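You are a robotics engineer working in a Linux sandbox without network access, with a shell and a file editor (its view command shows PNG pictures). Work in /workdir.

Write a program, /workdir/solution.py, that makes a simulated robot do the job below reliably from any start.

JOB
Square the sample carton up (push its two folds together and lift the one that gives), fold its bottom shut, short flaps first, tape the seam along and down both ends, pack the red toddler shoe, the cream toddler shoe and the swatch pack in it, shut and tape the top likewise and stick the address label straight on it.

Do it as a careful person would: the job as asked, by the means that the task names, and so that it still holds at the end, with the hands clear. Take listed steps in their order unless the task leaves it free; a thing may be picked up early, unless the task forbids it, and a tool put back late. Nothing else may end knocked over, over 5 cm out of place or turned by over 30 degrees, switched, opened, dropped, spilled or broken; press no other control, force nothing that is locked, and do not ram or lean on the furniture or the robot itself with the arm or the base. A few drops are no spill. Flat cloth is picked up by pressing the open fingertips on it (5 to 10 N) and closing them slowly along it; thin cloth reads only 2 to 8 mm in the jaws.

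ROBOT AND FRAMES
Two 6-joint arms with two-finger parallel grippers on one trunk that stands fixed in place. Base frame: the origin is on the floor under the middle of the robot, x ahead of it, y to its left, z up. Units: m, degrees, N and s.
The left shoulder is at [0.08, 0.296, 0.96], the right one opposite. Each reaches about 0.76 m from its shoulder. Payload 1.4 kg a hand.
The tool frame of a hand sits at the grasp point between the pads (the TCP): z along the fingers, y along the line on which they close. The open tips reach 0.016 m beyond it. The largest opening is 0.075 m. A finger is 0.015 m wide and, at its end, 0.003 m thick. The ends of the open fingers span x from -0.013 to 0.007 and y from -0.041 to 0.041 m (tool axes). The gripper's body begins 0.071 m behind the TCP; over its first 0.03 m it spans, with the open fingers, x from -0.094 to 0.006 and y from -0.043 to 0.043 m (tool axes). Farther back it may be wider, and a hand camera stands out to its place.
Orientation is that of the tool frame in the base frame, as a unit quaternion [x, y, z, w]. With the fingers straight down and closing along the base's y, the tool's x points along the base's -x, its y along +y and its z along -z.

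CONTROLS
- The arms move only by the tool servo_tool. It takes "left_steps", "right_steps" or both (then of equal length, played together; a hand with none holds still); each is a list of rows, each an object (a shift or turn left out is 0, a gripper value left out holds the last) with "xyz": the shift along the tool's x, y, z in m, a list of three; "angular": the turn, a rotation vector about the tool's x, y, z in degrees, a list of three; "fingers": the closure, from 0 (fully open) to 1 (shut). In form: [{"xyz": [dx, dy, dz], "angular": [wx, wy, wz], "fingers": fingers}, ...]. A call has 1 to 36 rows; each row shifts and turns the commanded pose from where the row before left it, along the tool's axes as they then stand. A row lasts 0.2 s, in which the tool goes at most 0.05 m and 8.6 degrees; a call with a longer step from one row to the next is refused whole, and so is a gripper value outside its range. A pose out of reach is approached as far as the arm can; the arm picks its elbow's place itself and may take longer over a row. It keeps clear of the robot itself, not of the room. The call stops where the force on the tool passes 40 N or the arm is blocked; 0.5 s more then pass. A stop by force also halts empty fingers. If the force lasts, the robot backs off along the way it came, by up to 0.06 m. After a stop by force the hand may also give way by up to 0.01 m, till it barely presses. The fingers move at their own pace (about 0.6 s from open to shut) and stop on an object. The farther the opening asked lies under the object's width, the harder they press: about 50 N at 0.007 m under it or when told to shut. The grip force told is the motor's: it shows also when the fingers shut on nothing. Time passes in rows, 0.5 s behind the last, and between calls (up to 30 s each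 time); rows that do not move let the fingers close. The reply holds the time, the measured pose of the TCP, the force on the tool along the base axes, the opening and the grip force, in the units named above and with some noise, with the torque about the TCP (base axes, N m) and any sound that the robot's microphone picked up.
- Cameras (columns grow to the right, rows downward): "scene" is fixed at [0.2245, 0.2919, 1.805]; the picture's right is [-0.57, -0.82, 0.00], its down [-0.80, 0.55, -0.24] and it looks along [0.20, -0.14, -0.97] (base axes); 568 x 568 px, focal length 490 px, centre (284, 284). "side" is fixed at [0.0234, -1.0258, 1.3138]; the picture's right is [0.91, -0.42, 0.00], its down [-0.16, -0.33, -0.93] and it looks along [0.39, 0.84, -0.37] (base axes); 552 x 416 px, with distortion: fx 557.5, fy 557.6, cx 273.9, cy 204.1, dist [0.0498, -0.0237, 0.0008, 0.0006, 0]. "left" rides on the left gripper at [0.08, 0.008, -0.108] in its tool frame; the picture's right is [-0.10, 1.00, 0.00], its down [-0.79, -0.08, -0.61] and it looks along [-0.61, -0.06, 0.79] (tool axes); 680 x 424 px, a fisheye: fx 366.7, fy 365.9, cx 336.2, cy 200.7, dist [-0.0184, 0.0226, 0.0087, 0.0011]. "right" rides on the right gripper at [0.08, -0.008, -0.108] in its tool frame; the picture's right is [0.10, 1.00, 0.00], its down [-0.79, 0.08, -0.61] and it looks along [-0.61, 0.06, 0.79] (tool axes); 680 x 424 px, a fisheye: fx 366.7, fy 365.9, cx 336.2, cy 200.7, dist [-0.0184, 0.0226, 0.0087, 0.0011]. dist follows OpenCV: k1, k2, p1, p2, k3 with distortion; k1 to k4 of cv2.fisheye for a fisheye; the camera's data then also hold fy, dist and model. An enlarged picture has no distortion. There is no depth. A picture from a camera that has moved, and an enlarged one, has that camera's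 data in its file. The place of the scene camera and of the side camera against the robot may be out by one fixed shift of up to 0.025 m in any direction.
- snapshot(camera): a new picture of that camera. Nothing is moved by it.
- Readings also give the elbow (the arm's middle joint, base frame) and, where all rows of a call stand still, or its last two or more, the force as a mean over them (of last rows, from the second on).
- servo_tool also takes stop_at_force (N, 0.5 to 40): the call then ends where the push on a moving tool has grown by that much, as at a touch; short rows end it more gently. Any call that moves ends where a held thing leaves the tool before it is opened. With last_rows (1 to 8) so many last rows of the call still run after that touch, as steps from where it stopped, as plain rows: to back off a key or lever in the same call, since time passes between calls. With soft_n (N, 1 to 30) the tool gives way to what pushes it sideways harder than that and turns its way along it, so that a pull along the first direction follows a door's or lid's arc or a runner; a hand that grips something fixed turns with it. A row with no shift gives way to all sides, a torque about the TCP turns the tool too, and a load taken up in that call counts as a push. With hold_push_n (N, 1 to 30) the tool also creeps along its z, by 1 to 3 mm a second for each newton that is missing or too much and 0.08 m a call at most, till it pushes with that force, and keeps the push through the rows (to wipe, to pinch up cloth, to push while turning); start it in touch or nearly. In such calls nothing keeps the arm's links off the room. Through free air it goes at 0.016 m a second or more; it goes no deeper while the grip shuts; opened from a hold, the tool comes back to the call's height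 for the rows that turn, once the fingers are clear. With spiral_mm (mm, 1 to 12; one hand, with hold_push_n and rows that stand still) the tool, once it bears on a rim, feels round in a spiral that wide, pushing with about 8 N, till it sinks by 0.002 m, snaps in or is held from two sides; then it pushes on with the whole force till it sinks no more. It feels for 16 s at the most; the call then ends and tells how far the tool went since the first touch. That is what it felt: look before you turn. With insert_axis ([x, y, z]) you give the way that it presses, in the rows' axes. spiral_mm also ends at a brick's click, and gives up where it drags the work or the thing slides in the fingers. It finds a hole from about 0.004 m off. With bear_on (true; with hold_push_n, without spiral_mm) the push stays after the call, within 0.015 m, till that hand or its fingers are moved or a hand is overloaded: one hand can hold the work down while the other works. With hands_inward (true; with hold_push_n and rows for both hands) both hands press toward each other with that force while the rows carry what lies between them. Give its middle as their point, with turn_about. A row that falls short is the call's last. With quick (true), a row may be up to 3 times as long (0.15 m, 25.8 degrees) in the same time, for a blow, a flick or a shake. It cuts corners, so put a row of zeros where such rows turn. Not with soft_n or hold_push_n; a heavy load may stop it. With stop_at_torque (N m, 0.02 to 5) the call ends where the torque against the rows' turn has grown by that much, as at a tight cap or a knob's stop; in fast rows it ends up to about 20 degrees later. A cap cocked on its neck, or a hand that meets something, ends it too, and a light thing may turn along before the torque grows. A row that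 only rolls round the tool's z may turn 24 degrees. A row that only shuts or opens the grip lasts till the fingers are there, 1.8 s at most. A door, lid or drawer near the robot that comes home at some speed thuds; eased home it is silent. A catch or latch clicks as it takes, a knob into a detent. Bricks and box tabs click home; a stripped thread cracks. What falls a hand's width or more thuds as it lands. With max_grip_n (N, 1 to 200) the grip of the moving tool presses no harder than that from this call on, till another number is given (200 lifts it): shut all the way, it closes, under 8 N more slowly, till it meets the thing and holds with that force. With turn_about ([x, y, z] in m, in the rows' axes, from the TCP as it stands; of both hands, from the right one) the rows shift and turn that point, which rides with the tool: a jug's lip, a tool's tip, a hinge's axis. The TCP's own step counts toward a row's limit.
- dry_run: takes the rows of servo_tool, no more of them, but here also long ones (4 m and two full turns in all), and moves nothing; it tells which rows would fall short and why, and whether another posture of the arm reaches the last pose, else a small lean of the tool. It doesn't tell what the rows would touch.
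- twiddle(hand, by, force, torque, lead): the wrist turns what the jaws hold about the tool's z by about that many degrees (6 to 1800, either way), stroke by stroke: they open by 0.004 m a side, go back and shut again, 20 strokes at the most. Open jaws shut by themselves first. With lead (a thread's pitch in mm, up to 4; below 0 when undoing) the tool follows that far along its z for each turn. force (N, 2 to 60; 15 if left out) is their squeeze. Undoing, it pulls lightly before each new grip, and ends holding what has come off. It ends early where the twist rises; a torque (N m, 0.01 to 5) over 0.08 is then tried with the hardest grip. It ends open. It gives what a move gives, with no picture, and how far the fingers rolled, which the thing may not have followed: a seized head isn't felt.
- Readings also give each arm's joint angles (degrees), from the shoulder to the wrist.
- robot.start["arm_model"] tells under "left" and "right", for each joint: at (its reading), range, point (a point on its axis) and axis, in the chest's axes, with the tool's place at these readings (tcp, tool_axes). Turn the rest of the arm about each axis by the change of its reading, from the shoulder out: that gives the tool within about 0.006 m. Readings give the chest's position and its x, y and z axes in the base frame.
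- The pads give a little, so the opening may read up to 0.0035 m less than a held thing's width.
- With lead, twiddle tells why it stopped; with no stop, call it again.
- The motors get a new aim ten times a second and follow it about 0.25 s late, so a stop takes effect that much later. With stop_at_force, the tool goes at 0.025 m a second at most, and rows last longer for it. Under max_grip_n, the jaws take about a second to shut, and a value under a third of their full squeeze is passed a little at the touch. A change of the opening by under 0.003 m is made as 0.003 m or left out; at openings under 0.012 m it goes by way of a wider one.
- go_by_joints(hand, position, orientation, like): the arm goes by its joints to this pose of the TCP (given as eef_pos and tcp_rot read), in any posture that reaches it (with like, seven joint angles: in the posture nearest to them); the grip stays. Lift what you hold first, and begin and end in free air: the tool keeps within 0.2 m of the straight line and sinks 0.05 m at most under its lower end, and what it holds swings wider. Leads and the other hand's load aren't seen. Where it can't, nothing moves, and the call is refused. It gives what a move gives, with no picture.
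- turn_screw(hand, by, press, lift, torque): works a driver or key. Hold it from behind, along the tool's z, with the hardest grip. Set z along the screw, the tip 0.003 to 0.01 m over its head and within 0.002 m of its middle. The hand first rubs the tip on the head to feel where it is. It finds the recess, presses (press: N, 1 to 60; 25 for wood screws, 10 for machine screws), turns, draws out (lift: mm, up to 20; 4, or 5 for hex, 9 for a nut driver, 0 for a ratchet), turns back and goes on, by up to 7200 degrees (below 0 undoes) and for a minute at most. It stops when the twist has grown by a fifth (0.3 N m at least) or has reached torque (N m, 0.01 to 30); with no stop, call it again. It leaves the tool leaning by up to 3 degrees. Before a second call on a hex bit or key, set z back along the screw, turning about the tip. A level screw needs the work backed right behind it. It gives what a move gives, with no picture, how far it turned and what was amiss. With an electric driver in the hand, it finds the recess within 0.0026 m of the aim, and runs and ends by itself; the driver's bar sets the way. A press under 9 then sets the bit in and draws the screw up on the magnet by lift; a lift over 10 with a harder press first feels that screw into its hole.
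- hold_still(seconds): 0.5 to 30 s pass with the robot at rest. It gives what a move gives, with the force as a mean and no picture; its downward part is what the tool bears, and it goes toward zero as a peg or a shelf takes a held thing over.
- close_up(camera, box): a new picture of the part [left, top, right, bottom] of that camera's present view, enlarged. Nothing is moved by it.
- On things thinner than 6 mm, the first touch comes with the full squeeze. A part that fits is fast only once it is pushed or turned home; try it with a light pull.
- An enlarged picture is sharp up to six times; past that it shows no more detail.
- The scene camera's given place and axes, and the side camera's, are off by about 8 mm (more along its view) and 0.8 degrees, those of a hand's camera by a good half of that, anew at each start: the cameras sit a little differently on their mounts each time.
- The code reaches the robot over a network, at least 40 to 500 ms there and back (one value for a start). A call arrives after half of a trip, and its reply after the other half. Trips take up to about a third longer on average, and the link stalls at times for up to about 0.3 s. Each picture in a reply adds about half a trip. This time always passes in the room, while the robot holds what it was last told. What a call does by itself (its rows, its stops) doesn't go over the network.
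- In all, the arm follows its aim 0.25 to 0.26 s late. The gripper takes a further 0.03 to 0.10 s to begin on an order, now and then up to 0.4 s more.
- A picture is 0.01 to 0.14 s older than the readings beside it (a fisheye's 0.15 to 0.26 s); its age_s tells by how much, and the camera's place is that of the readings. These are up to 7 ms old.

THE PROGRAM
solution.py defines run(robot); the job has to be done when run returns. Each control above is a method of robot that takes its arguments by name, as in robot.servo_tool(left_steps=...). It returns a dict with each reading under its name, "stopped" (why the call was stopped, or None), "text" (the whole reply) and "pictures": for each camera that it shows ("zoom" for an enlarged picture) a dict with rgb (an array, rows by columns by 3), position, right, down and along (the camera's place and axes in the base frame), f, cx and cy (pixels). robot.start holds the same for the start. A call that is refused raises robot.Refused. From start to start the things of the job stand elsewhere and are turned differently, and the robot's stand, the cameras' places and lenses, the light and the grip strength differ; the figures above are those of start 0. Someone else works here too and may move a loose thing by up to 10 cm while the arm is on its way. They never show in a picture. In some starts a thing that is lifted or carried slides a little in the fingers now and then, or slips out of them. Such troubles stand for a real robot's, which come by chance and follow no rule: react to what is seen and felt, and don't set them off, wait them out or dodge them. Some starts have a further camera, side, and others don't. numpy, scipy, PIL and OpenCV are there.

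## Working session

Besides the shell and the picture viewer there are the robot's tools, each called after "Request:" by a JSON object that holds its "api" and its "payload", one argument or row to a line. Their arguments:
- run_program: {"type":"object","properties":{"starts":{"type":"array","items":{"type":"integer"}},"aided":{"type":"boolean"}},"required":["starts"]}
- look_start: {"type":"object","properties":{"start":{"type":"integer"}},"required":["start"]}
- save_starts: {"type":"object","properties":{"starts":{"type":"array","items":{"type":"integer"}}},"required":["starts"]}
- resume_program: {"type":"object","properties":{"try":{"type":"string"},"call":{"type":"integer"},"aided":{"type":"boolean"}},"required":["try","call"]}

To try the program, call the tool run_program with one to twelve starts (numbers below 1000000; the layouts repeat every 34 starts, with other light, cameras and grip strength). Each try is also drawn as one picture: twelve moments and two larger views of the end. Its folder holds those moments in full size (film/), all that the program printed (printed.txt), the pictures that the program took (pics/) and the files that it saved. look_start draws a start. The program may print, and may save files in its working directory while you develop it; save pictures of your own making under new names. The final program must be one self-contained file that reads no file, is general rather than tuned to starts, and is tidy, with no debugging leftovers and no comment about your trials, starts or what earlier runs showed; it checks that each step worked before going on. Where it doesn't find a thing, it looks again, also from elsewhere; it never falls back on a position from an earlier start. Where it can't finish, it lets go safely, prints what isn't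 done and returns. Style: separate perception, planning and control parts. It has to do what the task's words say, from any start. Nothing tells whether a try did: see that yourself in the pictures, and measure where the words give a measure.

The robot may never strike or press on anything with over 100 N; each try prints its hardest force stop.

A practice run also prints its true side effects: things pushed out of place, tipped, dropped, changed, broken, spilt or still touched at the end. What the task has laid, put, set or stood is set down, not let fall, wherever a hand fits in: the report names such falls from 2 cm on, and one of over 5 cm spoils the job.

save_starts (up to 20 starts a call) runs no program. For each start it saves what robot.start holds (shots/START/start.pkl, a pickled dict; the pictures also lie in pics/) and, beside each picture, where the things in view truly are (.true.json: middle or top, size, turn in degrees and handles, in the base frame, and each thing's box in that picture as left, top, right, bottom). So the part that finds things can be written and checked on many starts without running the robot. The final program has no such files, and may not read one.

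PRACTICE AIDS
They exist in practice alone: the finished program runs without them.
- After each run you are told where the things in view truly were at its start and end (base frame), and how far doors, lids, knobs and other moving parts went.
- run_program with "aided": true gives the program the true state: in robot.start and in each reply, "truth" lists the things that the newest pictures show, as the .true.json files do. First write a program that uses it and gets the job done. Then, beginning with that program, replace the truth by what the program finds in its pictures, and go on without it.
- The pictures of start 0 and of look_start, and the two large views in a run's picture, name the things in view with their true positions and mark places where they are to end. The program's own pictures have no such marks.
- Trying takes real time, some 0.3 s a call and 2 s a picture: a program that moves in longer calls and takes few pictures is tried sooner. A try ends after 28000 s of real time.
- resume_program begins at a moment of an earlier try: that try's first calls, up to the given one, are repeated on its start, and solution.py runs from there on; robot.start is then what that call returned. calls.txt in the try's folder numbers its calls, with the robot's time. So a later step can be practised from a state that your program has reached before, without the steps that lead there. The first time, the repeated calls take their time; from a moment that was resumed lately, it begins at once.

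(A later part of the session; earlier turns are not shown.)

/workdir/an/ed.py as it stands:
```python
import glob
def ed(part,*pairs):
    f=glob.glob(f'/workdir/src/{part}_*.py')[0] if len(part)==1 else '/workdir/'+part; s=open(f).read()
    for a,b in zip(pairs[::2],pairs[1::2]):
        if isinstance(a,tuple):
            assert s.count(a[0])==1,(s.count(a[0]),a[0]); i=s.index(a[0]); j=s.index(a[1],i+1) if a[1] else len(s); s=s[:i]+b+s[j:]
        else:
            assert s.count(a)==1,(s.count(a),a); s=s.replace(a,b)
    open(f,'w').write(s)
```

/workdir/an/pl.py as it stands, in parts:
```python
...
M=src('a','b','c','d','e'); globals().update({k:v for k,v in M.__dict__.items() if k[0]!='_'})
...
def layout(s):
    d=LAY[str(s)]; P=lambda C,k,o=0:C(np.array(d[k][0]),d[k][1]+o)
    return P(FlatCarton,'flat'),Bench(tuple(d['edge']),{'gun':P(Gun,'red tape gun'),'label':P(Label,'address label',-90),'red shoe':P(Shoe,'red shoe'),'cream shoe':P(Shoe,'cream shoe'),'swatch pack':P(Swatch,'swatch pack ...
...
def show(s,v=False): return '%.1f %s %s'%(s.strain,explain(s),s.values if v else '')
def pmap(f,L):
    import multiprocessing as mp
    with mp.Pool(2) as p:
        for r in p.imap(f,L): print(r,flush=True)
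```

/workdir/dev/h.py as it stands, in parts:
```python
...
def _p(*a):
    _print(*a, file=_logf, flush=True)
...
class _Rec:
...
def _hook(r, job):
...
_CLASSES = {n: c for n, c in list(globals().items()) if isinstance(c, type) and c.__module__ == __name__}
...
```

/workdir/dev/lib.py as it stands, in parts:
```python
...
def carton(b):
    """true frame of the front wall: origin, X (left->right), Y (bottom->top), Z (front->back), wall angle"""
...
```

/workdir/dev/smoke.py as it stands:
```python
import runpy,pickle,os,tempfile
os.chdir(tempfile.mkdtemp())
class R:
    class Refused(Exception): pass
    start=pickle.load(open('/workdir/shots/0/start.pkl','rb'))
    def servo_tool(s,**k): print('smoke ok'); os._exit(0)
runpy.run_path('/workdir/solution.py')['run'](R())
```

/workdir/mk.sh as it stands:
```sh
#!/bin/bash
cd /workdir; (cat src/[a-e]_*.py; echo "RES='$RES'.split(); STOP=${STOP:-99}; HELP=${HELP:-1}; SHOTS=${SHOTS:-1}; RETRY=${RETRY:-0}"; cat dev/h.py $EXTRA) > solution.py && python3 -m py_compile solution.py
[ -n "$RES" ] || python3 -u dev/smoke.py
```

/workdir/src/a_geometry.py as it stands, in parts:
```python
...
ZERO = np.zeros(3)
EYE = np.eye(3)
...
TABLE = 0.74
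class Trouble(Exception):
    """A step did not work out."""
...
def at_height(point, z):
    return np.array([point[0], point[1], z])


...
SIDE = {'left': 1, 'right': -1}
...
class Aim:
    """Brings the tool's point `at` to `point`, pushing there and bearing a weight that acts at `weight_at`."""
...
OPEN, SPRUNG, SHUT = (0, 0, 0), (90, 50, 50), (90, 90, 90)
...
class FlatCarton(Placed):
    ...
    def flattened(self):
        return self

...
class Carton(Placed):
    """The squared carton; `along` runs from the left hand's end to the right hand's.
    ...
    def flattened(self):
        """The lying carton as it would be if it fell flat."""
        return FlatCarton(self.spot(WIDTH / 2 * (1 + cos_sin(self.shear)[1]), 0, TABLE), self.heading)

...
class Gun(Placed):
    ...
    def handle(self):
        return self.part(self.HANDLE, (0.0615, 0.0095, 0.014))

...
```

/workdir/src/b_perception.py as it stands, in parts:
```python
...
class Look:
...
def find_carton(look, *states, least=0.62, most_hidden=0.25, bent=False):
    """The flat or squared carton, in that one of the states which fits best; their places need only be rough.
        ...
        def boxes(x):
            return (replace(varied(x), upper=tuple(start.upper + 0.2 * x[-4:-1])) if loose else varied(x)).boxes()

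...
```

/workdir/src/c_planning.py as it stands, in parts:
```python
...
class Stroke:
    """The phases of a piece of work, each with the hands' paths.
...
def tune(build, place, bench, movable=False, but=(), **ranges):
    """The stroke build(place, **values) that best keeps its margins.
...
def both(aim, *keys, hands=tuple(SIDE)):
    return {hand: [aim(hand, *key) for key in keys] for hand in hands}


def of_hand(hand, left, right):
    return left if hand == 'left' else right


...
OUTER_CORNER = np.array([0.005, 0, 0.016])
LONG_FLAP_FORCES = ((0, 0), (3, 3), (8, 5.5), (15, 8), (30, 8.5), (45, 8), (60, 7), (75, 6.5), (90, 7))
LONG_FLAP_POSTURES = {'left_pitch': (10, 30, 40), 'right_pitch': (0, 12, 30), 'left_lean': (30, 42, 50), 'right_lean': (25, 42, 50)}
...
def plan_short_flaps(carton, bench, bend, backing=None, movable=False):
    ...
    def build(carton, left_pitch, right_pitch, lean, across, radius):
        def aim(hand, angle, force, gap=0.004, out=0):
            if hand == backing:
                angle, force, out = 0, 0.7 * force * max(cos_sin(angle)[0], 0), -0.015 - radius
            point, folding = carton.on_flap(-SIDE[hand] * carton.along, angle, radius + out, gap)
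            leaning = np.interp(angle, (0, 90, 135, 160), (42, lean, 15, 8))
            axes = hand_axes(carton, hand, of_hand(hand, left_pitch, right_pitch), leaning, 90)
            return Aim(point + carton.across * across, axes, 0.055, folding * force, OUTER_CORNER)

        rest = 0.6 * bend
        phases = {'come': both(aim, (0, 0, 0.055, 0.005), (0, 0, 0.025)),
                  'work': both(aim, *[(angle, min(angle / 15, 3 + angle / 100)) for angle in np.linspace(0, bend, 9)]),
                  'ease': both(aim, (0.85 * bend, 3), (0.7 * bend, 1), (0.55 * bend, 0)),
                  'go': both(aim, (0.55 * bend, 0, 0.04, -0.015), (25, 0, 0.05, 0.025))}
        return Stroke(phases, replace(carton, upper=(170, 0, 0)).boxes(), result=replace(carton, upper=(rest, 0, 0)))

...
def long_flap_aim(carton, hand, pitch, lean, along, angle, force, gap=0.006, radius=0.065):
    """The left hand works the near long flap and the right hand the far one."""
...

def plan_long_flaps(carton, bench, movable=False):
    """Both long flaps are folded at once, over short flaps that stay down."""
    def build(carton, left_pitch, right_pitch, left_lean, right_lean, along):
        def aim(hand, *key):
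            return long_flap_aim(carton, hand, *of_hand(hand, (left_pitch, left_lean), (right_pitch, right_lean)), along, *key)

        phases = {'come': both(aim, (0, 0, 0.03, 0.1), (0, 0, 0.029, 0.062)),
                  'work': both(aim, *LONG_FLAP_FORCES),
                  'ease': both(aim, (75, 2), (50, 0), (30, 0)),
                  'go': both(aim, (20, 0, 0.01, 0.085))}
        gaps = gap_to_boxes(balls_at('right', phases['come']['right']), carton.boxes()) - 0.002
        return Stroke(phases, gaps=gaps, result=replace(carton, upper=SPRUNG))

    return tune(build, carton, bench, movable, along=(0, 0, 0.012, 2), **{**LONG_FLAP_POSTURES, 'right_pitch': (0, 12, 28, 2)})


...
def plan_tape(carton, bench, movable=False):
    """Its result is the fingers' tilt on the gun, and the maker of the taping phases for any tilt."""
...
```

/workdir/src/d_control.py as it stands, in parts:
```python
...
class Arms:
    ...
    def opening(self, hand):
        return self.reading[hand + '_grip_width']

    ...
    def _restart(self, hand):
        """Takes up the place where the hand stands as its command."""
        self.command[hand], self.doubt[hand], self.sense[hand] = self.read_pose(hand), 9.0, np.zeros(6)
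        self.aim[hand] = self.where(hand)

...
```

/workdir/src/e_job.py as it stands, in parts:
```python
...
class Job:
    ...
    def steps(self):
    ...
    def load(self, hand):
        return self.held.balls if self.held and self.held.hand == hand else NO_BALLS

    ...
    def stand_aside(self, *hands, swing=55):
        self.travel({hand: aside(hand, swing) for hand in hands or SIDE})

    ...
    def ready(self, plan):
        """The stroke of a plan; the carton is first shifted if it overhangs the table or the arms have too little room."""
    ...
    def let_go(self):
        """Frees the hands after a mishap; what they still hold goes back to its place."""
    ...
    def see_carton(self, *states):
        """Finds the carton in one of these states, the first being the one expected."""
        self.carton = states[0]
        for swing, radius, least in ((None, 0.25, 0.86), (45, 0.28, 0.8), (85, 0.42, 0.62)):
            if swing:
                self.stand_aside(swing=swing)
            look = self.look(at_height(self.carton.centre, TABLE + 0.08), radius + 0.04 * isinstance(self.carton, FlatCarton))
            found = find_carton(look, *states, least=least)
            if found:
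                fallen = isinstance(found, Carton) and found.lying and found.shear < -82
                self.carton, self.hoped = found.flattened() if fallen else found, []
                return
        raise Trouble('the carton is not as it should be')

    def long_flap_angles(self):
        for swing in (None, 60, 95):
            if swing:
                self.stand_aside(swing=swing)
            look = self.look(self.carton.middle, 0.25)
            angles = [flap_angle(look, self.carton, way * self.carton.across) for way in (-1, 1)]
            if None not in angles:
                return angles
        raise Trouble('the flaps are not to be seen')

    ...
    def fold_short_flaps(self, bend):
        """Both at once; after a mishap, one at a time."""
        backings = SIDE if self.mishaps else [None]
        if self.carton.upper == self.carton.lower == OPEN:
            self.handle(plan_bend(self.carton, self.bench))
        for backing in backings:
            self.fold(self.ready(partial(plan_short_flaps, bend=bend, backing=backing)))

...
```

```bash
cd /workdir/an && python3 - <<'E'
from ed import ed
ed('e',('''        for swing, radius, least in ((None, 0.25, 0.86)''','''    def long_flap_angles'''),'''        for swing, radius, least in ((None, 0.25, 0.86), (45, 0.28, 0.8), (85, 0.42, 0.8)):
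            if swing:
                self.stand_aside(swing=swing)
            look = self.look(at_height(self.carton.centre, TABLE + 0.08), radius + 0.04 * isinstance(self.carton, FlatCarton))
            found = find_carton(look, *states, least=least)
            if found:
                break
        found = found or find_carton(look, *states, bent=True)
        if not found:
            raise Trouble('the carton is not as it should be')
        fallen = isinstance(found, Carton) and found.lying and found.shear < -82
        self.carton, self.hoped = found.flattened() if fallen else found, []

''',
'''        """Both at once; after a mishap, one at a time."""
        backings = SIDE if self.mishaps else [None]
''','''        """Both at once; after a mishap, one at a time and with the long flaps bent out of their way."""
        backings = SIDE if self.mishaps else [None]
        if self.mishaps:
            self.handle(self.ready(partial(plan_spread, bend=min(18 + 3 * self.mishaps, 30))))
''')
ed('c','''        rest = 0.6 * bend
        phases = {'come': both(aim, (0, 0, 0.055, 0.005), (0, 0, 0.025)),
                  'work': both(aim, *[(angle, min(angle / 15, 3 + angle / 100)) for angle in np.linspace(0, bend, 9)]),
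''','''        rest, folding = 0.6 * bend, [(angle, min(angle / 15, 3 + angle / 100)) for angle in np.linspace(0, bend, 9)]
        phases = {'come': both(aim, (0, 0, 0.055, 0.005), (0, 0, 0.025)),
                  'begin': both(aim, *folding[:3]),
                  'work': both(aim, *folding[3:]),
'''.replace('folding','keys'),
'''def plan_long_flaps(''','''def plan_spread(carton, bench, bend, movable=False):
    """A long flap that leans inward bars the short ones; both are bent outward, a little beyond what they spring back."""
    def build(carton, left_pitch, right_pitch, left_lean, right_lean):
        def aim(hand, angle, force, gap=0.003, radius=0.065):
            posture = of_hand(hand, (left_pitch, left_lean), (right_pitch, right_lean))
            return long_flap_aim(carton, hand, *posture, 0, -angle, -force, -gap, radius)

        phases = {'come': both(aim, (0, 0, 0.035, 0.12), (0, 0, 0.035)),
                  'work': both(aim, *LONG_FLAP_FORCES[:4], (bend, 8)),
                  'ease': both(aim, (bend / 2, 2), (0, 0, 0.025)),
                  'go': both(aim, (0, 0, 0.025, 0.12))}
        return Stroke(phases, carton.boxes(), result=carton)

    return tune(build, carton, bench, movable, **{**LONG_FLAP_POSTURES, 'left_pitch': (-10, 0, 20), 'right_pitch': (0, 15, 30)})


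def plan_long_flaps(''')
E
cat > t10.py <<'E'
from pl import *
def one(n):
    flat,b=layout(n); st=M.plan_tape(M.Carton(np.array([.4,b.things['gun'].centre[1]-.25,TABLE]),-85,SHUT),b,movable=True).place; o=[]
    for low in (SHUT,OPEN):
        for h in (-68,-90):
            s=M.plan_spread(M.Carton(st.centre,h,OPEN,low),b,24); o.append(show(s))
    return '%d %s'%(n,o)
pmap(one,range(0,34,4))
E
python3 t10.py; cd ..; cat > dev/x183.py <<'E'
def run(robot):
    global _logf
    _logf = open('trace.txt', 'w'); r = _Rec(robot, 448)
    class U(_pk.Unpickler):
        def persistent_load(s, i): return r if i == 'robot' else _CLASSES[i]
    _, job, _T = U(open('/workdir/runs/094_start183/ck388.pkl', 'rb')).load()
    a = job.arms; a.reading = robot.start
    for h in SIDE: a.aim[h] = Aim(ZERO, EYE, a.opening(h), at=OUTER_CORNER); a._restart(h)
    globals()['print'] = _print2; _hook(r, job)
    job.carton = Carton(np.array([.3807, -.0365, TABLE]), -67.6, OPEN, SHUT); job.let_go(); job.see_carton(job.carton)
    for name, step in job.steps()[12:14]: _p('===', name); step()
E
EXTRA=dev/x183.py RES="094_start183 388" HELP=0 SHOTS=0 ./mk.sh
```

```text
0 ['0.0  ', '0.0  ', '0.1  ', '0.0  ']
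4 ['0.0  ', '0.0  ', '0.1  ', '0.0  ']
8 ['0.0  ', '0.0  ', '0.1  ', '0.0  ']
12 ['0.0  ', '0.0  ', '0.1  ', '0.0  ']
16 ['0.0  ', '0.0  ', '0.1  ', '0.0  ']
20 ['0.0  ', '0.0  ', '0.1  ', '0.0  ']
24 ['0.0  ', '0.0  ', '0.1  ', '0.0  ']
28 ['0.0  ', '0.0  ', '0.1  ', '0.0  ']
32 ['0.0  ', '0.0  ', '0.1  ', '0.0  ']
```

Request:
{"api": "resume_program", "payload": {
  "try": "093_start183",
  "call": 448,
  "aided": true
}}

```text
start 183: the program ran to its end; ended at 1466 s after 81 calls; force stops 0; side effects: none; picture: runs/096_start183/film.png
truly, at the start (base frame, m): toddler shoe middle [0.313, 0.385, 0.762], turned 2.0 degrees; sample carton inside top [0.308, 0.059, 0.828], turned -89.0 degrees; toddler shoe middle [0.294, 0.517, 0.763], turned -63.0 degrees; swatch pack middle [0.494, 0.479, 0.752], turned 136.0 degrees; address label middle [0.526, -0.34, 0.815], turned -114.0 degrees; red tape gun middle [0.422, 0.231, 0.769], turned 12.0 degrees; sample carton front bottom flap middle [0.259, 0.058, 0.742], turned to 0.0 degrees (shut 90.0, open 0.0); sample carton back bottom flap middle [0.262, -0.112, 0.752], turned to 0.0 degrees (shut 90.0, open 0.0); sample carton left bottom flap middle [0.263, 0.093, 0.749], turned to 0.0 degrees (shut 90.0, open 0.0); sample carton back wall middle [0.356, -0.111, 0.752], turned to 178.0 degrees (shut 90.0, open 0.0); sample carton left wall middle [0.353, 0.094, 0.749], turned to 2.0 degrees (shut 90.0, open 0.0); sample carton right bottom flap middle [0.266, -0.147, 0.745], turned to -0.0 degrees (shut 90.0, open 0.0); sample carton right wall middle [0.356, -0.146, 0.745], turned to 2.0 degrees (shut 90.0, open 0.0); sample carton front top flap middle [0.447, 0.061, 0.742],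 turned to 0.0 degrees (shut 90.0, open 0.0); sample carton back top flap middle [0.449, -0.109, 0.752], turned to 0.0 degrees (shut 90.0, open 0.0); sample carton left top flap middle [0.442, 0.096, 0.749], turned to 0.0 degrees (shut 90.0, open 0.0)
truly, at the end (base frame, m): sample carton middle [0.429, 0.005, 0.792], turned -69.0 degrees; toddler shoe middle [0.397, -0.051, 0.768], turned -73.0 degrees; sample carton inside top [0.348, -0.026, 0.748], turned -69.0 degrees; toddler shoe middle [0.337, -0.077, 0.768], turned 112.0 degrees; address label middle [0.526, -0.34, 0.815], turned -114.0 degrees; sample carton back top flap middle [0.299, -0.046, 0.869], turned to 52.8 degrees (shut 90.0, open 0.0); sample carton front top flap middle [0.397, -0.008, 0.869], turned to 52.9 degrees (shut 90.0, open 0.0); sample carton right top flap middle [0.376, -0.1, 0.841], turned to 87.7 degrees (shut 90.0, open 0.0); sample carton left top flap middle [0.32, 0.047, 0.841], turned to 87.7 degrees (shut 90.0, open 0.0); sample carton back wall middle [0.267, -0.058, 0.792], turned to 90.3 degrees (shut 90.0, open 0.0); sample carton right wall middle [0.392, -0.14, 0.792], turned to 89.7 degrees (shut 90.0, open 0.0); sample carton back bottom flap middle [0.308, -0.042, 0.742], turned to 90.0 degrees (shut 90.0, open 0.0); sample carton left wall middle [0.305, 0.087, 0.792], turned to 89.7 degrees (shut 90.0, open 0.0); sample carton front bottom flap middle [0.389, -0.011, 0.742], turned to 90.0 degrees (shut 90.0, open 0.0); sample carton right bottom flap middle [0.376, -0.1, 0.745], turned to 89.7 degrees (shut 90.0, open 0.0); red tape gun middle [0.422, 0.229, 0.769], turned 11.0 degrees
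truly, parts that move: sample carton front bottom flap turns from 90 (shut) to 0 (open) degrees: 0 at the start, 0 to 90.2 on the way, 90 at the end; sample carton back bottom flap turns from 90 (shut) to 0 (open) degrees: 0 at the start, 0 to 90.2 on the way, 90 at the end; sample carton left bottom flap turns from 90 (shut) to 0 (open) degrees: 0 at the start, 0 to 90 on the way, 89.7 at the end; sample carton back wall turns from 90 (shut) to 0 (open) degrees: 178 at the start, 90.2 to 178 on the way, 90.3 at the end; sample carton left wall turns from 90 (shut) to 0 (open) degrees: 2 at the start, 2 to 89.8 on the way, 89.7 at the end; sample carton right bottom flap turns from 90 (shut) to 0 (open) degrees: -0 at the start, -0 to 90 on the way, 89.7 at the end; sample carton right wall turns from 90 (shut) to 0 (open) degrees: 2 at the start, 2 to 89.8 on the way, 89.7 at the end; sample carton front top flap turns from 90 (shut) to 0 (open) degrees: 0 at the start, -26.2 to 90.3 on the way, 52.9 at the end
Trying again: a flap does not go down.
```

```bash
cd /workdir; grep -v "pic \|settle" runs/096_start183/trace.txt | cut -c1-135 | sed -n 4,48p
```

```text
=== fold the short top flaps
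   PLAN strain 0.67
452 1210s follow.travel.come       l[-3 -3 -1] r[2 -1 -4] c[382 -37 792] h-67 t89 w89 b:90,90,-,- t:1,-1,1,4  
453 1212s come.push_flaps.fold     l[0 -1 2] r[0 -1 5] c[382 -37 792] h-67 t89 w89 b:90,90,90,- t:1,-1,1,4  
455 1215s push_flaps.fold.BEGIN    l[21 -33 7]f1 r[-18 33 -1]f1 c[382 -37 792] h-67 t89 w89 b:90,90,90,- t:2,2,1,4  
!! Trying again: a flap does not go down.
456 1219s draw_back.let_go         l[1 -1 1] r[1 3 0] c[380 -38 792] h-67 t89 w89 b:89,89,-,- t:1,1,1,4  
457 1226s follow.travel.stand_aside l[0 -1 2] r[-1 1 3] b:-,-,-,- t:-,-,-,-  
   SEE carton 0.2s [377 -36] -66.9   
   PLAN strain 0.03
459 1234s follow.travel.come       l[0 -3 2] r[1 -2 -4] c[380 -38 792] h-67 t89 w89 b:89,-,90,90 t:1,1,1,4  
460 1235s come.handle              l[1 -1 2] r[0 3 -1] c[380 -38 792] h-67 t89 w89 b:89,-,90,90 t:1,1,1,4  
463 1240s handle.WORK              l[7 5 2]f7 r[-4 1 -1]f7 c[373 -36 792] h-64 t89 w89 b:89,-,90,90 t:1,1,-26,-23  
464 1242s handle.EASE              l[-2 -1 -2] r[0 -1 4] c[373 -36 792] h-64 t89 w89 b:-,89,90,90 t:1,1,-9,-8  
465 1244s handle.GO                l[-1 3 -3] r[0 1 2] c[373 -36 792] h-64 t89 w89 b:-,89,90,90 t:1,1,-9,-8  
   SEE carton 1.3s NONE   
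467 1253s follow.travel.stand_aside l[3 0 -2] r[2 -1 0] b:-,-,-,- t:-,1,-,-8  
   SEE carton 1.4s NONE   
469 1257s follow.travel.stand_aside l[0 -2 0] r[0 2 2] b:-,-,-,- t:-,-,-,-  
   SEE carton 1.2s NONE   
   SEE carton 0.2s [370 -36] -64.4   
471 1267s follow.travel.come       l[1 -1 3] r[-1 -3 -5] c[373 -36 792] h-64 t89 w89 b:89,89,-,90 t:1,1,-9,-8  
472 1268s come.handle              l[-1 -2 1] r[-1 -1 -2] c[373 -36 792] h-64 t89 w89 b:89,89,90,90 t:1,1,-,-8  
474 1271s handle.SQUEEZE           l[-4 2 -4]f7 r[5 0 4]f7 c[373 -36 792] h-64 t89 w89 b:89,89,90,90 t:1,1,-,-8  
475 1274s handle.WORK              l[-4 2 -6]f6 r[5 0 3]f6 c[372 -24 792] h-69 t89 w89 b:89,89,90,90 t:1,1,-,-8  
476 1276s handle.EASE              l[0 -1 0] r[-1 3 -1] c[372 -24 792] h-69 t89 w89 b:89,89,90,90 t:1,1,-,-  
477 1278s handle.GO                l[-2 -1 -4] r[0 2 2] c[372 -24 792] h-69 t89 w89 b:89,89,-,- t:1,1,-9,-8  
   SEE carton 1.8s NONE   
479 1287s follow.travel.stand_aside l[0 1 0] r[2 -3 -1] b:-,-,-,- t:1,1,-,-  
   SEE carton 1.8s NONE   
481 1292s follow.travel.stand_aside l[-1 -2 3] r[2 0 2] b:-,-,-,- t:-,-,-,-  
   SEE carton 1.6s NONE   
   SEE carton 0.3s [369 -22] -69.7   
   PLAN strain 0.00
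483 1301s follow.travel.come       l[0 0 2] r[0 -3 -2] c[372 -24 792] h-69 t89 w89 b:89,89,-,- t:1,1,-9,-8  
484 1303s come.push_flaps.fold     l[-1 1 0] r[-1 0 2] c[372 -24 792] h-69 t89 w89 b:89,89,90,- t:1,1,-9,-8  
485 1305s push_flaps.fold.BEGIN    l[2 -4 3]f1 r[-6 10 2]f1 c[372 -26 792] h-69 t89 w89 b:89,89,-,90 t:8,27,-9,-8  
486 1308s push_flaps.fold.WORK     l[2 -5 3] r[-6 13 -1]f4 c[372 -26 792] h-69 t89 w89 b:89,89,-,90 t:8,113,-9,-8  
488 1325s fold.EASE                l[1 -4 2] r[-1 1 1] c[373 -27 792] h-69 t89 w89 b:89,89,-,90 t:7,68,-9,-8  
489 1327s fold.GO                  l[0 0 0] r[-1 2 -2] c[373 -27 792] h-69 t89 w89 b:89,-,-,90 t:1,68,-9,-8  
   SEE carton 0.8s NONE   
491 1333s follow.travel.stand_aside l[-1 1 1] r[1 0 0] b:-,-,-,- t:1,-,-,-  
   SEE carton 0.8s NONE   
493 1338s follow.travel.stand_aside l[0 -2 3] r[3 0 2] b:-,-,-,- t:-,-,-,-  
   SEE carton 0.7s NONE   
```

```bash
cd /workdir && sed -i 's/min(18 + 3 \* self.mishaps, 30)/min(14 + 3 * self.mishaps, 26)/' src/e_job.py && grep -n "plan_spread" src/e_job.py && mkdir -p bak/src_c22a && cp src/*.py bak/src_c22a/ && HELP=0 SHOTS=0 RETRY=1 ./mk.sh
```

```text
521:            self.handle(self.ready(partial(plan_spread, bend=min(14 + 3 * self.mishaps, 26))))
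smoke ok
```

Request:
{"api": "run_program", "payload": {
  "starts": [194,195,196,197,198,199,200,201,202,203,204,205],
  "aided": true
}}

```text
start 194: the program ran to its end; ended at 1520 s after 580 calls; force stops 0; side effects: none; picture: runs/097_start194/film.png
truly, at the start (base frame, m): toddler shoe middle [0.399, 0.356, 0.762], turned 9.0 degrees; sample carton inside top [0.46, 0.056, 0.828], turned -83.0 degrees; toddler shoe middle [0.345, 0.504, 0.763], turned -35.0 degrees; swatch pack middle [0.511, 0.423, 0.752], turned 116.0 degrees; address label middle [0.516, -0.33, 0.815], turned -83.0 degrees; sample carton back bottom flap middle [0.432, -0.118, 0.752], turned to 0.0 degrees (shut 90.0, open 0.0); sample carton front bottom flap middle [0.411, 0.05, 0.742], turned to 0.0 degrees (shut 90.0, open 0.0); sample carton left bottom flap middle [0.411, 0.086, 0.749], turned to 0.0 degrees (shut 90.0, open 0.0); sample carton right bottom flap middle [0.44, -0.153, 0.745], turned to -0.0 degrees (shut 90.0, open 0.0); sample carton back wall middle [0.525, -0.107, 0.752], turned to 178.0 degrees (shut 90.0, open 0.0); sample carton left wall middle [0.501, 0.096, 0.749], turned to 2.0 degrees (shut 90.0, open 0.0); sample carton back top flap middle [0.618, -0.096, 0.752], turned to 0.0 degrees (shut 90.0, open 0.0); sample carton front top flap middle [0.598, 0.073, 0.742], turned to 0.0 degrees (shut 90.0, open 0.0); sample carton left top flap middle [0.59, 0.107, 0.749], turned to 0.0 degrees (shut 90.0, open 0.0); sample carton right top flap middle [0.618, -0.132, 0.745], turned to -0.0 degrees (shut 90.0, open 0.0); label feeder middle [0.542, -0.327, 0.777], turned -83.0 degrees
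truly, at the end (base frame, m): sample carton middle [0.404, -0.019, 0.792], turned 70.0 degrees; toddler shoe middle [0.473, 0.005, 0.768], turned 70.0 degrees; sample carton inside top [0.485, -0.049, 0.748], turned 70.0 degrees; toddler shoe middle [0.532, -0.022, 0.768], turned -107.0 degrees; swatch pack middle [0.457, -0.123, 0.76], turned 79.0 degrees; address label middle [0.449, -0.033, 0.845], turned -25.0 degrees; cream jar middle [0.466, -0.734, 0.763], turned -83.0 degrees
truly, parts that move: sample carton back bottom flap turns from 90 (shut) to 0 (open) degrees: 0 at the start, -4.7 to 90.7 on the way, 90 at the end; sample carton front bottom flap turns from 90 (shut) to 0 (open) degrees: 0 at the start, 0 to 90.7 on the way, 90 at the end; sample carton left bottom flap turns from 90 (shut) to 0 (open) degrees: 0 at the start, 0 to 149.4 on the way, 89.7 at the end; sample carton right bottom flap turns from 90 (shut) to 0 (open) degrees: -0 at the start, -0 to 160.3 on the way, 89.7 at the end; sample carton back wall turns from 90 (shut) to 0 (open) degrees: 178 at the start, 45 to 178 on the way, 89.7 at the end; sample carton left wall turns from 90 (shut) to 0 (open) degrees: 2 at the start, 2 to 135 on the way, 90.3 at the end; sample carton back top flap turns from 90 (shut) to 0 (open) degrees: 0 at the start, -2.2 to 90.3 on the way, 90.2 at the end; sample carton front top flap turns from 90 (shut) to 0 (open) degrees: 0 at the start, 0 to 90.3 on the way, 90 at the end
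Trying again: the swatch pack does not go in.
Trying again: the fingers missed the label.
done 1519.6

start 195: the program ran to its end; ended at 1619 s after 553 calls; force stops 0; side effects: none; picture: runs/097_start195/film.png
truly, at the start (base frame, m): sample carton middle [0.463, -0.128, 0.742], turned -79.0 degrees; toddler shoe middle [0.397, 0.223, 0.762], turned 5.0 degrees; sample carton inside top [0.419, -0.136, 0.828], turned -79.0 degrees; toddler shoe middle [0.372, 0.372, 0.763], turned 76.0 degrees; swatch pack middle [0.566, 0.239, 0.752], turned -36.0 degrees; address label middle [0.495, -0.483, 0.815], turned -76.0 degrees; sample carton right bottom flap middle [0.414, -0.346, 0.745], turned to -0.0 degrees (shut 90.0, open 0.0); sample carton back bottom flap middle [0.403, -0.313, 0.752], turned to 0.0 degrees (shut 90.0, open 0.0); label feeder middle [0.52, -0.477, 0.777], turned -76.0 degrees; sample carton back wall middle [0.495, -0.295, 0.752], turned to 178.0 degrees (shut 90.0, open 0.0); sample carton front bottom flap middle [0.371, -0.146, 0.742], turned to 0.0 degrees (shut 90.0, open 0.0); sample carton left bottom flap middle [0.368, -0.111, 0.749], turned to 0.0 degrees (shut 90.0, open 0.0)
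truly, at the end (base frame, m): sample carton middle [0.319, -0.148, 0.792], turned 64.0 degrees; toddler shoe middle [0.378, -0.137, 0.768], turned 59.0 degrees; sample carton inside top [0.398, -0.186, 0.748], turned 64.0 degrees; toddler shoe middle [0.441, -0.158, 0.768], turned -109.0 degrees; swatch pack middle [0.372, -0.252, 0.76], turned -114.0 degrees; address label middle [0.37, -0.145, 0.845], turned -26.0 degrees; sample carton left wall middle [0.347, -0.293, 0.792], turned to 87.8 degrees (shut 90.0, open 0.0); sample carton left top flap middle [0.364, -0.253, 0.839], turned to 89.9 degrees (shut 90.0, open 0.0); label feeder middle [0.52, -0.477, 0.777], turned -76.0 degrees; sample carton left bottom flap middle [0.364, -0.253, 0.745], turned to 89.7 degrees (shut 90.0, open 0.0); sample carton front top flap middle [0.358, -0.167, 0.843], turned to 90.1 degrees (shut 90.0, open 0.0)
truly, parts that move: sample carton right bottom flap turns from 90 (shut) to 0 (open) degrees: -0 at the start, -0 to 165.9 on the way, 89.7 at the end; sample carton back bottom flap turns from 90 (shut) to 0 (open) degrees: 0 at the start, -5.9 to 90.4 on the way, 90 at the end; sample carton back wall turns from 90 (shut) to 0 (open) degrees: 178 at the start, 45 to 178 on the way, 92.2 at the end; sample carton front bottom flap turns from 90 (shut) to 0 (open) degrees: 0 at the start, -0.5 to 90.5 on the way, 90 at the end; sample carton left bottom flap turns from 90 (shut) to 0 (open) degrees: 0 at the start, 0 to 147.6 on the way, 89.7 at the end; sample carton left wall turns from 90 (shut) to 0 (open) degrees: 2 at the start, 2 to 135 on the way, 87.8 at the end; sample carton left top flap turns from 90 (shut) to 0 (open) degrees: 0 at the start, -1.3 to 112.2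 on the way, 89.9 at the end; sample carton front top flap turns from 90 (shut) to 0 (open) degrees: 0 at the start, -4.1 to 90.3 on the way, 90.1 at the end
done 1618.2

start 196: the program ran to its end; ended at 1494 s after 567 calls; force stops 0; side effects: none; picture: runs/097_start196/film.png
truly, at the start (base frame, m): toddler shoe middle [0.341, 0.263, 0.762], turned -6.0 degrees; sample carton inside top [0.356, -0.049, 0.828], turned -109.0 degrees; toddler shoe middle [0.379, 0.355, 0.763], turned 152.0 degrees; swatch pack middle [0.582, 0.318, 0.752], turned -162.0 degrees; address label middle [0.399, -0.448, 0.815], turned -100.0 degrees; sample carton back bottom flap middle [0.254, -0.194, 0.752], turned to 0.0 degrees (shut 90.0, open 0.0); sample carton back wall middle [0.342, -0.224, 0.752], turned to 178.0 degrees (shut 90.0, open 0.0); sample carton front bottom flap middle [0.309, -0.033, 0.742], turned to 0.0 degrees (shut 90.0, open 0.0); sample carton right bottom flap middle [0.246, -0.228, 0.745], turned to -0.0 degrees (shut 90.0, open 0.0); sample carton left bottom flap middle [0.325, -0.001, 0.749], turned to 0.0 degrees (shut 90.0, open 0.0); sample carton right wall middle [0.331, -0.258, 0.745], turned to 2.0 degrees (shut 90.0, open 0.0); sample carton left wall middle [0.409, -0.031, 0.749], turned to 2.0 degrees (shut 90.0, open 0.0); sample carton back top flap middle [0.431, -0.255, 0.752], turned to 0.0 degrees (shut 90.0, open 0.0); sample carton front top flap middle [0.487, -0.094, 0.742], turned to 0.0 degrees (shut 90.0, open 0.0); sample carton right top flap middle [0.416, -0.287, 0.745], turned to -0.0 degrees (shut 90.0, open 0.0); sample carton left top flap middle [0.494, -0.06, 0.749], turned to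 0.0 degrees (shut 90.0, open 0.0)
truly, at the end (base frame, m): sample carton middle [0.3, -0.097, 0.792], turned 52.0 degrees; toddler shoe middle [0.365, -0.095, 0.768], turned 48.0 degrees; sample carton inside top [0.369, -0.15, 0.748], turned 52.0 degrees; toddler shoe middle [0.416, -0.137, 0.768], turned -130.0 degrees; swatch pack middle [0.33, -0.204, 0.76], turned 54.0 degrees; address label middle [0.345, -0.115, 0.845], turned -37.0 degrees; label feeder middle [0.425, -0.452, 0.777], turned -100.0 degrees; sample carton left wall middle [0.296, -0.245, 0.792], turned to 88.0 degrees (shut 90.0, open 0.0); sample carton left top flap middle [0.321, -0.209, 0.839], turned to 89.9 degrees (shut 90.0, open 0.0); cream jar middle [0.169, -0.818, 0.763], turned -97.0 degrees; buffing brush middle [0.242, -0.862, 0.761], turned -93.0 degrees; sample carton left bottom flap middle [0.321, -0.209, 0.745], turned to 89.7 degrees (shut 90.0, open 0.0)
truly, parts that move: sample carton back bottom flap turns from 90 (shut) to 0 (open) degrees: 0 at the start, -8.9 to 90.6 on the way, 90 at the end; sample carton back wall turns from 90 (shut) to 0 (open) degrees: 178 at the start, 45 to 178 on the way, 92 at the end; sample carton front bottom flap turns from 90 (shut) to 0 (open) degrees: 0 at the start, -1.4 to 90.5 on the way, 90 at the end; sample carton right bottom flap turns from 90 (shut) to 0 (open) degrees: -0 at the start, -0 to 162.8 on the way, 89.7 at the end; sample carton left bottom flap turns from 90 (shut) to 0 (open) degrees: 0 at the start, -0.1 to 150.9 on the way, 89.7 at the end; sample carton right wall turns from 90 (shut) to 0 (open) degrees: 2 at the start, 2 to 135 on the way, 88 at the end; sample carton left wall turns from 90 (shut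) to 0 (open) degrees: 2 at the start, 2 to 135 on the way, 88 at the end; sample carton back top flap turns from 90 (shut) to 0 (open) degrees: 0 at the start, -1.9 to 90.3 on the way, 90.2 at the end
Trying again: a long flap stands up again.
done 1494.2

start 197: the program ran to its end; ended at 1699 s after 584 calls; force stops 0; side effects: none; picture: runs/097_start197/film.png
truly, at the start (base frame, m): sample carton middle [0.443, 0.054, 0.742], turned -80.0 degrees; toddler shoe middle [0.359, 0.35, 0.762], turned 5.0 degrees; sample carton inside top [0.399, 0.047, 0.828], turned -80.0 degrees; toddler shoe middle [0.312, 0.502, 0.763], turned 77.0 degrees; swatch pack middle [0.59, 0.419, 0.752], turned -163.0 degrees; address label middle [0.479, -0.322, 0.815], turned -87.0 degrees; red tape gun middle [0.448, 0.237, 0.769], turned 13.0 degrees; label feeder middle [0.505, -0.321, 0.777], turned -87.0 degrees; sample carton back bottom flap middle [0.381, -0.129, 0.752], turned to 0.0 degrees (shut 90.0, open 0.0); sample carton left bottom flap middle [0.349, 0.073, 0.749], turned to 0.0 degrees (shut 90.0, open 0.0); sample carton left wall middle [0.437, 0.089, 0.749], turned to 2.0 degrees (shut 90.0, open 0.0); sample carton back wall middle [0.473, -0.113, 0.752], turned to 178.0 degrees (shut 90.0, open 0.0); sample carton left top flap middle [0.526, 0.105, 0.749], turned to 0.0 degrees (shut 90.0, open 0.0); sample carton front bottom flap middle [0.351, 0.038, 0.742], turned to 0.0 degrees (shut 90.0, open 0.0); cream jar middle [0.346, -0.742, 0.763], turned -87.0 degrees; sample carton front top flap middle [0.536, 0.071, 0.742], turned to 0.0 degrees (shut 90.0, open 0.0)
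truly, at the end (base frame, m): sample carton middle [0.391, -0.071, 0.792], turned 73.0 degrees; toddler shoe middle [0.453, -0.046, 0.768], turned 70.0 degrees; sample carton inside top [0.474, -0.096, 0.748], turned 73.0 degrees; toddler shoe middle [0.519, -0.06, 0.769], turned 74.0 degrees; swatch pack middle [0.453, -0.165, 0.76], turned 73.0 degrees; address label middle [0.438, -0.084, 0.845], turned -17.0 degrees; cream jar middle [0.346, -0.742, 0.763], turned -87.0 degrees; cream jar middle [0.349, -0.822, 0.763], turned -87.0 degrees; buffing brush middle [0.424, -0.774, 0.761], turned -83.0 degrees
truly, parts that move: sample carton back bottom flap turns from 90 (shut) to 0 (open) degrees: 0 at the start, -4.9 to 90.8 on the way, 90 at the end; sample carton left bottom flap turns from 90 (shut) to 0 (open) degrees: 0 at the start, 0 to 162.1 on the way, 89.7 at the end; sample carton left wall turns from 90 (shut) to 0 (open) degrees: 2 at the start, 2 to 135 on the way, 90 at the end; sample carton back wall turns from 90 (shut) to 0 (open) degrees: 178 at the start, 45 to 178 on the way, 90 at the end; sample carton left top flap turns from 90 (shut) to 0 (open) degrees: 0 at the start, -1.2 to 114.8 on the way, 89.9 at the end; sample carton front bottom flap turns from 90 (shut) to 0 (open) degrees: 0 at the start, 0 to 90.7 on the way, 90 at the end; sample carton front top flap turns from 90 (shut) to 0 (open) degrees: 0 at the start, 0 to 90.3 on the way, 90 at the end; sample carton back top flap turns from 90 (shut) to 0 (open) degrees: 0 at the start, -2 to 90.3 on the way, 90.2 at the end
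done 1697.9

start 198: the program ran to its end; ended at 1546 s after 577 calls; force stops 0; side effects: none; picture: runs/097_start198/film.png
truly, at the start (base frame, m): sample carton middle [0.499, 0.077, 0.742], turned -84.0 degrees; toddler shoe middle [0.365, 0.424, 0.762], turned -171.0 degrees; sample carton inside top [0.454, 0.072, 0.828], turned -84.0 degrees; toddler shoe middle [0.415, 0.541, 0.763], turned -136.0 degrees; swatch pack middle [0.571, 0.497, 0.752], turned -94.0 degrees; address label middle [0.352, -0.316, 0.815], turned -72.0 degrees; label feeder middle [0.377, -0.308, 0.777], turned -72.0 degrees; red tape gun middle [0.439, 0.264, 0.769], turned 16.0 degrees; sample carton left bottom flap middle [0.405, 0.102, 0.749], turned to 0.0 degrees (shut 90.0, open 0.0); sample carton right bottom flap middle [0.432, -0.137, 0.745], turned to -0.0 degrees (shut 90.0, open 0.0); sample carton back bottom flap middle [0.424, -0.103, 0.752], turned to 0.0 degrees (shut 90.0, open 0.0); sample carton front bottom flap middle [0.405, 0.066, 0.742], turned to 0.0 degrees (shut 90.0, open 0.0); sample carton left wall middle [0.495, 0.112, 0.749], turned to 2.0 degrees (shut 90.0, open 0.0); cream jar middle [0.353, -0.706, 0.763], turned -86.0 degrees; sample carton back wall middle [0.518, -0.092, 0.752], turned to 178.0 degrees (shut 90.0, open 0.0); sample carton left top flap middle [0.584, 0.122, 0.749], turned to 0.0 degrees (shut 90.0, open 0.0)
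truly, at the end (base frame, m): sample carton middle [0.374, -0.057, 0.792], turned 62.0 degrees; toddler shoe middle [0.433, -0.059, 0.768], turned -122.0 degrees; sample carton inside top [0.451, -0.098, 0.748], turned 62.0 degrees; toddler shoe middle [0.486, -0.075, 0.768], turned -121.0 degrees; swatch pack middle [0.42, -0.172, 0.76], turned 63.0 degrees; address label middle [0.431, -0.049, 0.845], turned -31.0 degrees; cream jar middle [0.353, -0.706, 0.763], turned -86.0 degrees; label feeder middle [0.377, -0.308, 0.777], turned -72.0 degrees; cream jar middle [0.359, -0.786, 0.763], turned -86.0 degrees; buffing brush middle [0.432, -0.736, 0.761], turned -82.0 degrees
truly, parts that move: sample carton left bottom flap turns from 90 (shut) to 0 (open) degrees: 0 at the start, 0 to 157.6 on the way, 89.7 at the end; sample carton right bottom flap turns from 90 (shut) to 0 (open) degrees: -0 at the start, -0 to 161.9 on the way, 89.7 at the end; sample carton back bottom flap turns from 90 (shut) to 0 (open) degrees: 0 at the start, -6.4 to 90.6 on the way, 90 at the end; sample carton front bottom flap turns from 90 (shut) to 0 (open) degrees: 0 at the start, 0 to 90.6 on the way, 90 at the end; sample carton left wall turns from 90 (shut) to 0 (open) degrees: 2 at the start, 2 to 135 on the way, 88.6 at the end; sample carton back wall turns from 90 (shut) to 0 (open) degrees: 178 at the start, 45 to 178 on the way, 91.4 at the end; sample carton left top flap turns from 90 (shut) to 0 (open) degrees: 0 at the start, -1 to 116.8 on the way, 89.9 at the end; sample carton front top flap turns from 90 (shut) to 0 (open) degrees: 0 at the start, -4.5 to 90.3 on the way, 90 at the end
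Trying again: a long flap stands up again.
Trying again: the aim is out of reach.
done 1545.8

start 199: the program ran to its end; ended at 1507 s after 562 calls; force stops 0; side effects: none; picture: runs/097_start199/film.png
truly, at the start (base frame, m): sample carton middle [0.423, -0.052, 0.742], turned -77.0 degrees; toddler shoe middle [0.294, 0.316, 0.762], turned 15.0 degrees; sample carton inside top [0.379, -0.062, 0.828], turned -77.0 degrees; toddler shoe middle [0.335, 0.434, 0.763], turned 160.0 degrees; swatch pack middle [0.483, 0.403, 0.752], turned -76.0 degrees; address label middle [0.475, -0.404, 0.815], turned -74.0 degrees; red tape gun middle [0.417, 0.173, 0.769], turned 12.0 degrees; label feeder middle [0.5, -0.397, 0.777], turned -74.0 degrees; sample carton back bottom flap middle [0.368, -0.238, 0.752], turned to 0.0 degrees (shut 90.0, open 0.0); sample carton back wall middle [0.46, -0.218, 0.752], turned to 178.0 degrees (shut 90.0, open 0.0); sample carton left wall middle [0.415, -0.018, 0.749], turned to 2.0 degrees (shut 90.0, open 0.0); sample carton left bottom flap middle [0.327, -0.037, 0.749], turned to 0.0 degrees (shut 90.0, open 0.0); sample carton left top flap middle [0.503, 0.002, 0.749], turned to 0.0 degrees (shut 90.0, open 0.0); sample carton front bottom flap middle [0.331, -0.073, 0.742], turned to 0.0 degrees (shut 90.0, open 0.0); sample carton back top flap middle [0.552, -0.197, 0.752], turned to 0.0 degrees (shut 90.0, open 0.0); sample carton front top flap middle [0.514, -0.031, 0.742], turned to 0.0 degrees (shut 90.0, open 0.0)
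truly, at the end (base frame, m): sample carton middle [0.315, -0.08, 0.792], turned 55.0 degrees; toddler shoe middle [0.38, -0.067, 0.768], turned 57.0 degrees; sample carton inside top [0.387, -0.129, 0.748], turned 55.0 degrees; toddler shoe middle [0.438, -0.112, 0.768], turned -123.0 degrees; swatch pack middle [0.346, -0.198, 0.76], turned -122.0 degrees; address label middle [0.357, -0.1, 0.845], turned -34.0 degrees; sample carton left wall middle [0.318, -0.229, 0.792], turned to 89.3 degrees (shut 90.0, open 0.0); sample carton left top flap middle [0.342, -0.193, 0.839], turned to 89.9 degrees (shut 90.0, open 0.0); cream jar middle [0.33, -0.798, 0.763], turned -86.0 degrees; label feeder middle [0.5, -0.397, 0.777], turned -74.0 degrees
truly, parts that move: sample carton back bottom flap turns from 90 (shut) to 0 (open) degrees: 0 at the start, -12 to 90.8 on the way, 90 at the end; sample carton back wall turns from 90 (shut) to 0 (open) degrees: 178 at the start, 45 to 178 on the way, 90.7 at the end; sample carton left wall turns from 90 (shut) to 0 (open) degrees: 2 at the start, 2 to 135 on the way, 89.3 at the end; sample carton left bottom flap turns from 90 (shut) to 0 (open) degrees: 0 at the start, 0 to 151.7 on the way, 89.7 at the end; sample carton left top flap turns from 90 (shut) to 0 (open) degrees: 0 at the start, -2.4 to 114.8 on the way, 89.9 at the end; sample carton front bottom flap turns from 90 (shut) to 0 (open) degrees: 0 at the start, -0.6 to 90.8 on the way, 90 at the end; sample carton back top flap turns from 90 (shut) to 0 (open) degrees: 0 at the start, -1.5 to 90.3 on the way, 90.2 at the end; sample carton front top flap turns from 90 (shut) to 0 (open) degrees: 0 at the start, 0 to 90.3 on the way, 90.1 at the end
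Trying again: a flap does not go down.
done 1506.9

start 200: the program ran to its end; ended at 1770 s after 570 calls; force stops 0; side effects: none; picture: runs/097_start200/film.png
truly, at the start (base frame, m): sample carton middle [0.451, -0.054, 0.742], turned -100.0 degrees; toddler shoe middle [0.351, 0.468, 0.762], turned 89.0 degrees; sample carton inside top [0.407, -0.047, 0.828], turned -100.0 degrees; toddler shoe middle [0.613, 0.461, 0.763], turned -174.0 degrees; swatch pack middle [0.645, 0.339, 0.752], turned 78.0 degrees; address label middle [0.349, -0.441, 0.815], turned -104.0 degrees; label feeder middle [0.374, -0.447, 0.777], turned -104.0 degrees; red tape gun middle [0.485, 0.17, 0.769], turned 7.0 degrees; sample carton right bottom flap middle [0.326, -0.24, 0.745], turned to -0.0 degrees (shut 90.0, open 0.0); sample carton right wall middle [0.415, -0.256, 0.745], turned to 2.0 degrees (shut 90.0, open 0.0); sample carton left bottom flap middle [0.368, -0.004, 0.749], turned to 0.0 degrees (shut 90.0, open 0.0); sample carton back bottom flap middle [0.329, -0.205, 0.752], turned to 0.0 degrees (shut 90.0, open 0.0); sample carton back wall middle [0.421, -0.222, 0.752], turned to 178.0 degrees (shut 90.0, open 0.0); sample carton front bottom flap middle [0.358, -0.038, 0.742], turned to 0.0 degrees (shut 90.0, open 0.0); sample carton left wall middle [0.457, -0.02, 0.749], turned to 2.0 degrees (shut 90.0, open 0.0); sample carton back top flap middle [0.514, -0.238, 0.752], turned to 0.0 degrees (shut 90.0, open 0.0)
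truly, at the end (base frame, m): sample carton middle [0.461, -0.034, 0.792], turned 82.0 degrees; toddler shoe middle [0.52, 0.0, 0.768], turned -99.0 degrees; sample carton inside top [0.546, -0.046, 0.748], turned 82.0 degrees; toddler shoe middle [0.582, -0.016, 0.768], turned -101.0 degrees; swatch pack middle [0.538, -0.126, 0.76], turned -98.0 degrees; address label middle [0.5, -0.038, 0.845], turned -10.0 degrees; label feeder middle [0.374, -0.447, 0.777], turned -104.0 degrees; cream jar middle [0.342, -0.806, 0.763], turned -89.0 degrees
truly, parts that move: sample carton right bottom flap turns from 90 (shut) to 0 (open) degrees: -0 at the start, -0 to 159.9 on the way, 89.7 at the end; sample carton right wall turns from 90 (shut) to 0 (open) degrees: 2 at the start, 2 to 135 on the way, 90 at the end; sample carton left bottom flap turns from 90 (shut) to 0 (open) degrees: 0 at the start, 0 to 164.2 on the way, 89.7 at the end; sample carton back bottom flap turns from 90 (shut) to 0 (open) degrees: 0 at the start, -5 to 90.8 on the way, 90 at the end; sample carton back wall turns from 90 (shut) to 0 (open) degrees: 178 at the start, 45 to 178 on the way, 90 at the end; sample carton front bottom flap turns from 90 (shut) to 0 (open) degrees: 0 at the start, 0 to 90.8 on the way, 90 at the end; sample carton left wall turns from 90 (shut) to 0 (open) degrees: 2 at the start, 2 to 135 on the way, 90 at the end; sample carton back top flap turns from 90 (shut) to 0 (open) degrees: 0 at the start, -0.3 to 90.3 on the way, 90.1 at the end
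Trying again: a long flap stands up again.
done 1768.9

start 201: the program ran to its end; ended at 1498 s after 521 calls; force stops 0; side effects: none; picture: runs/097_start201/film.png
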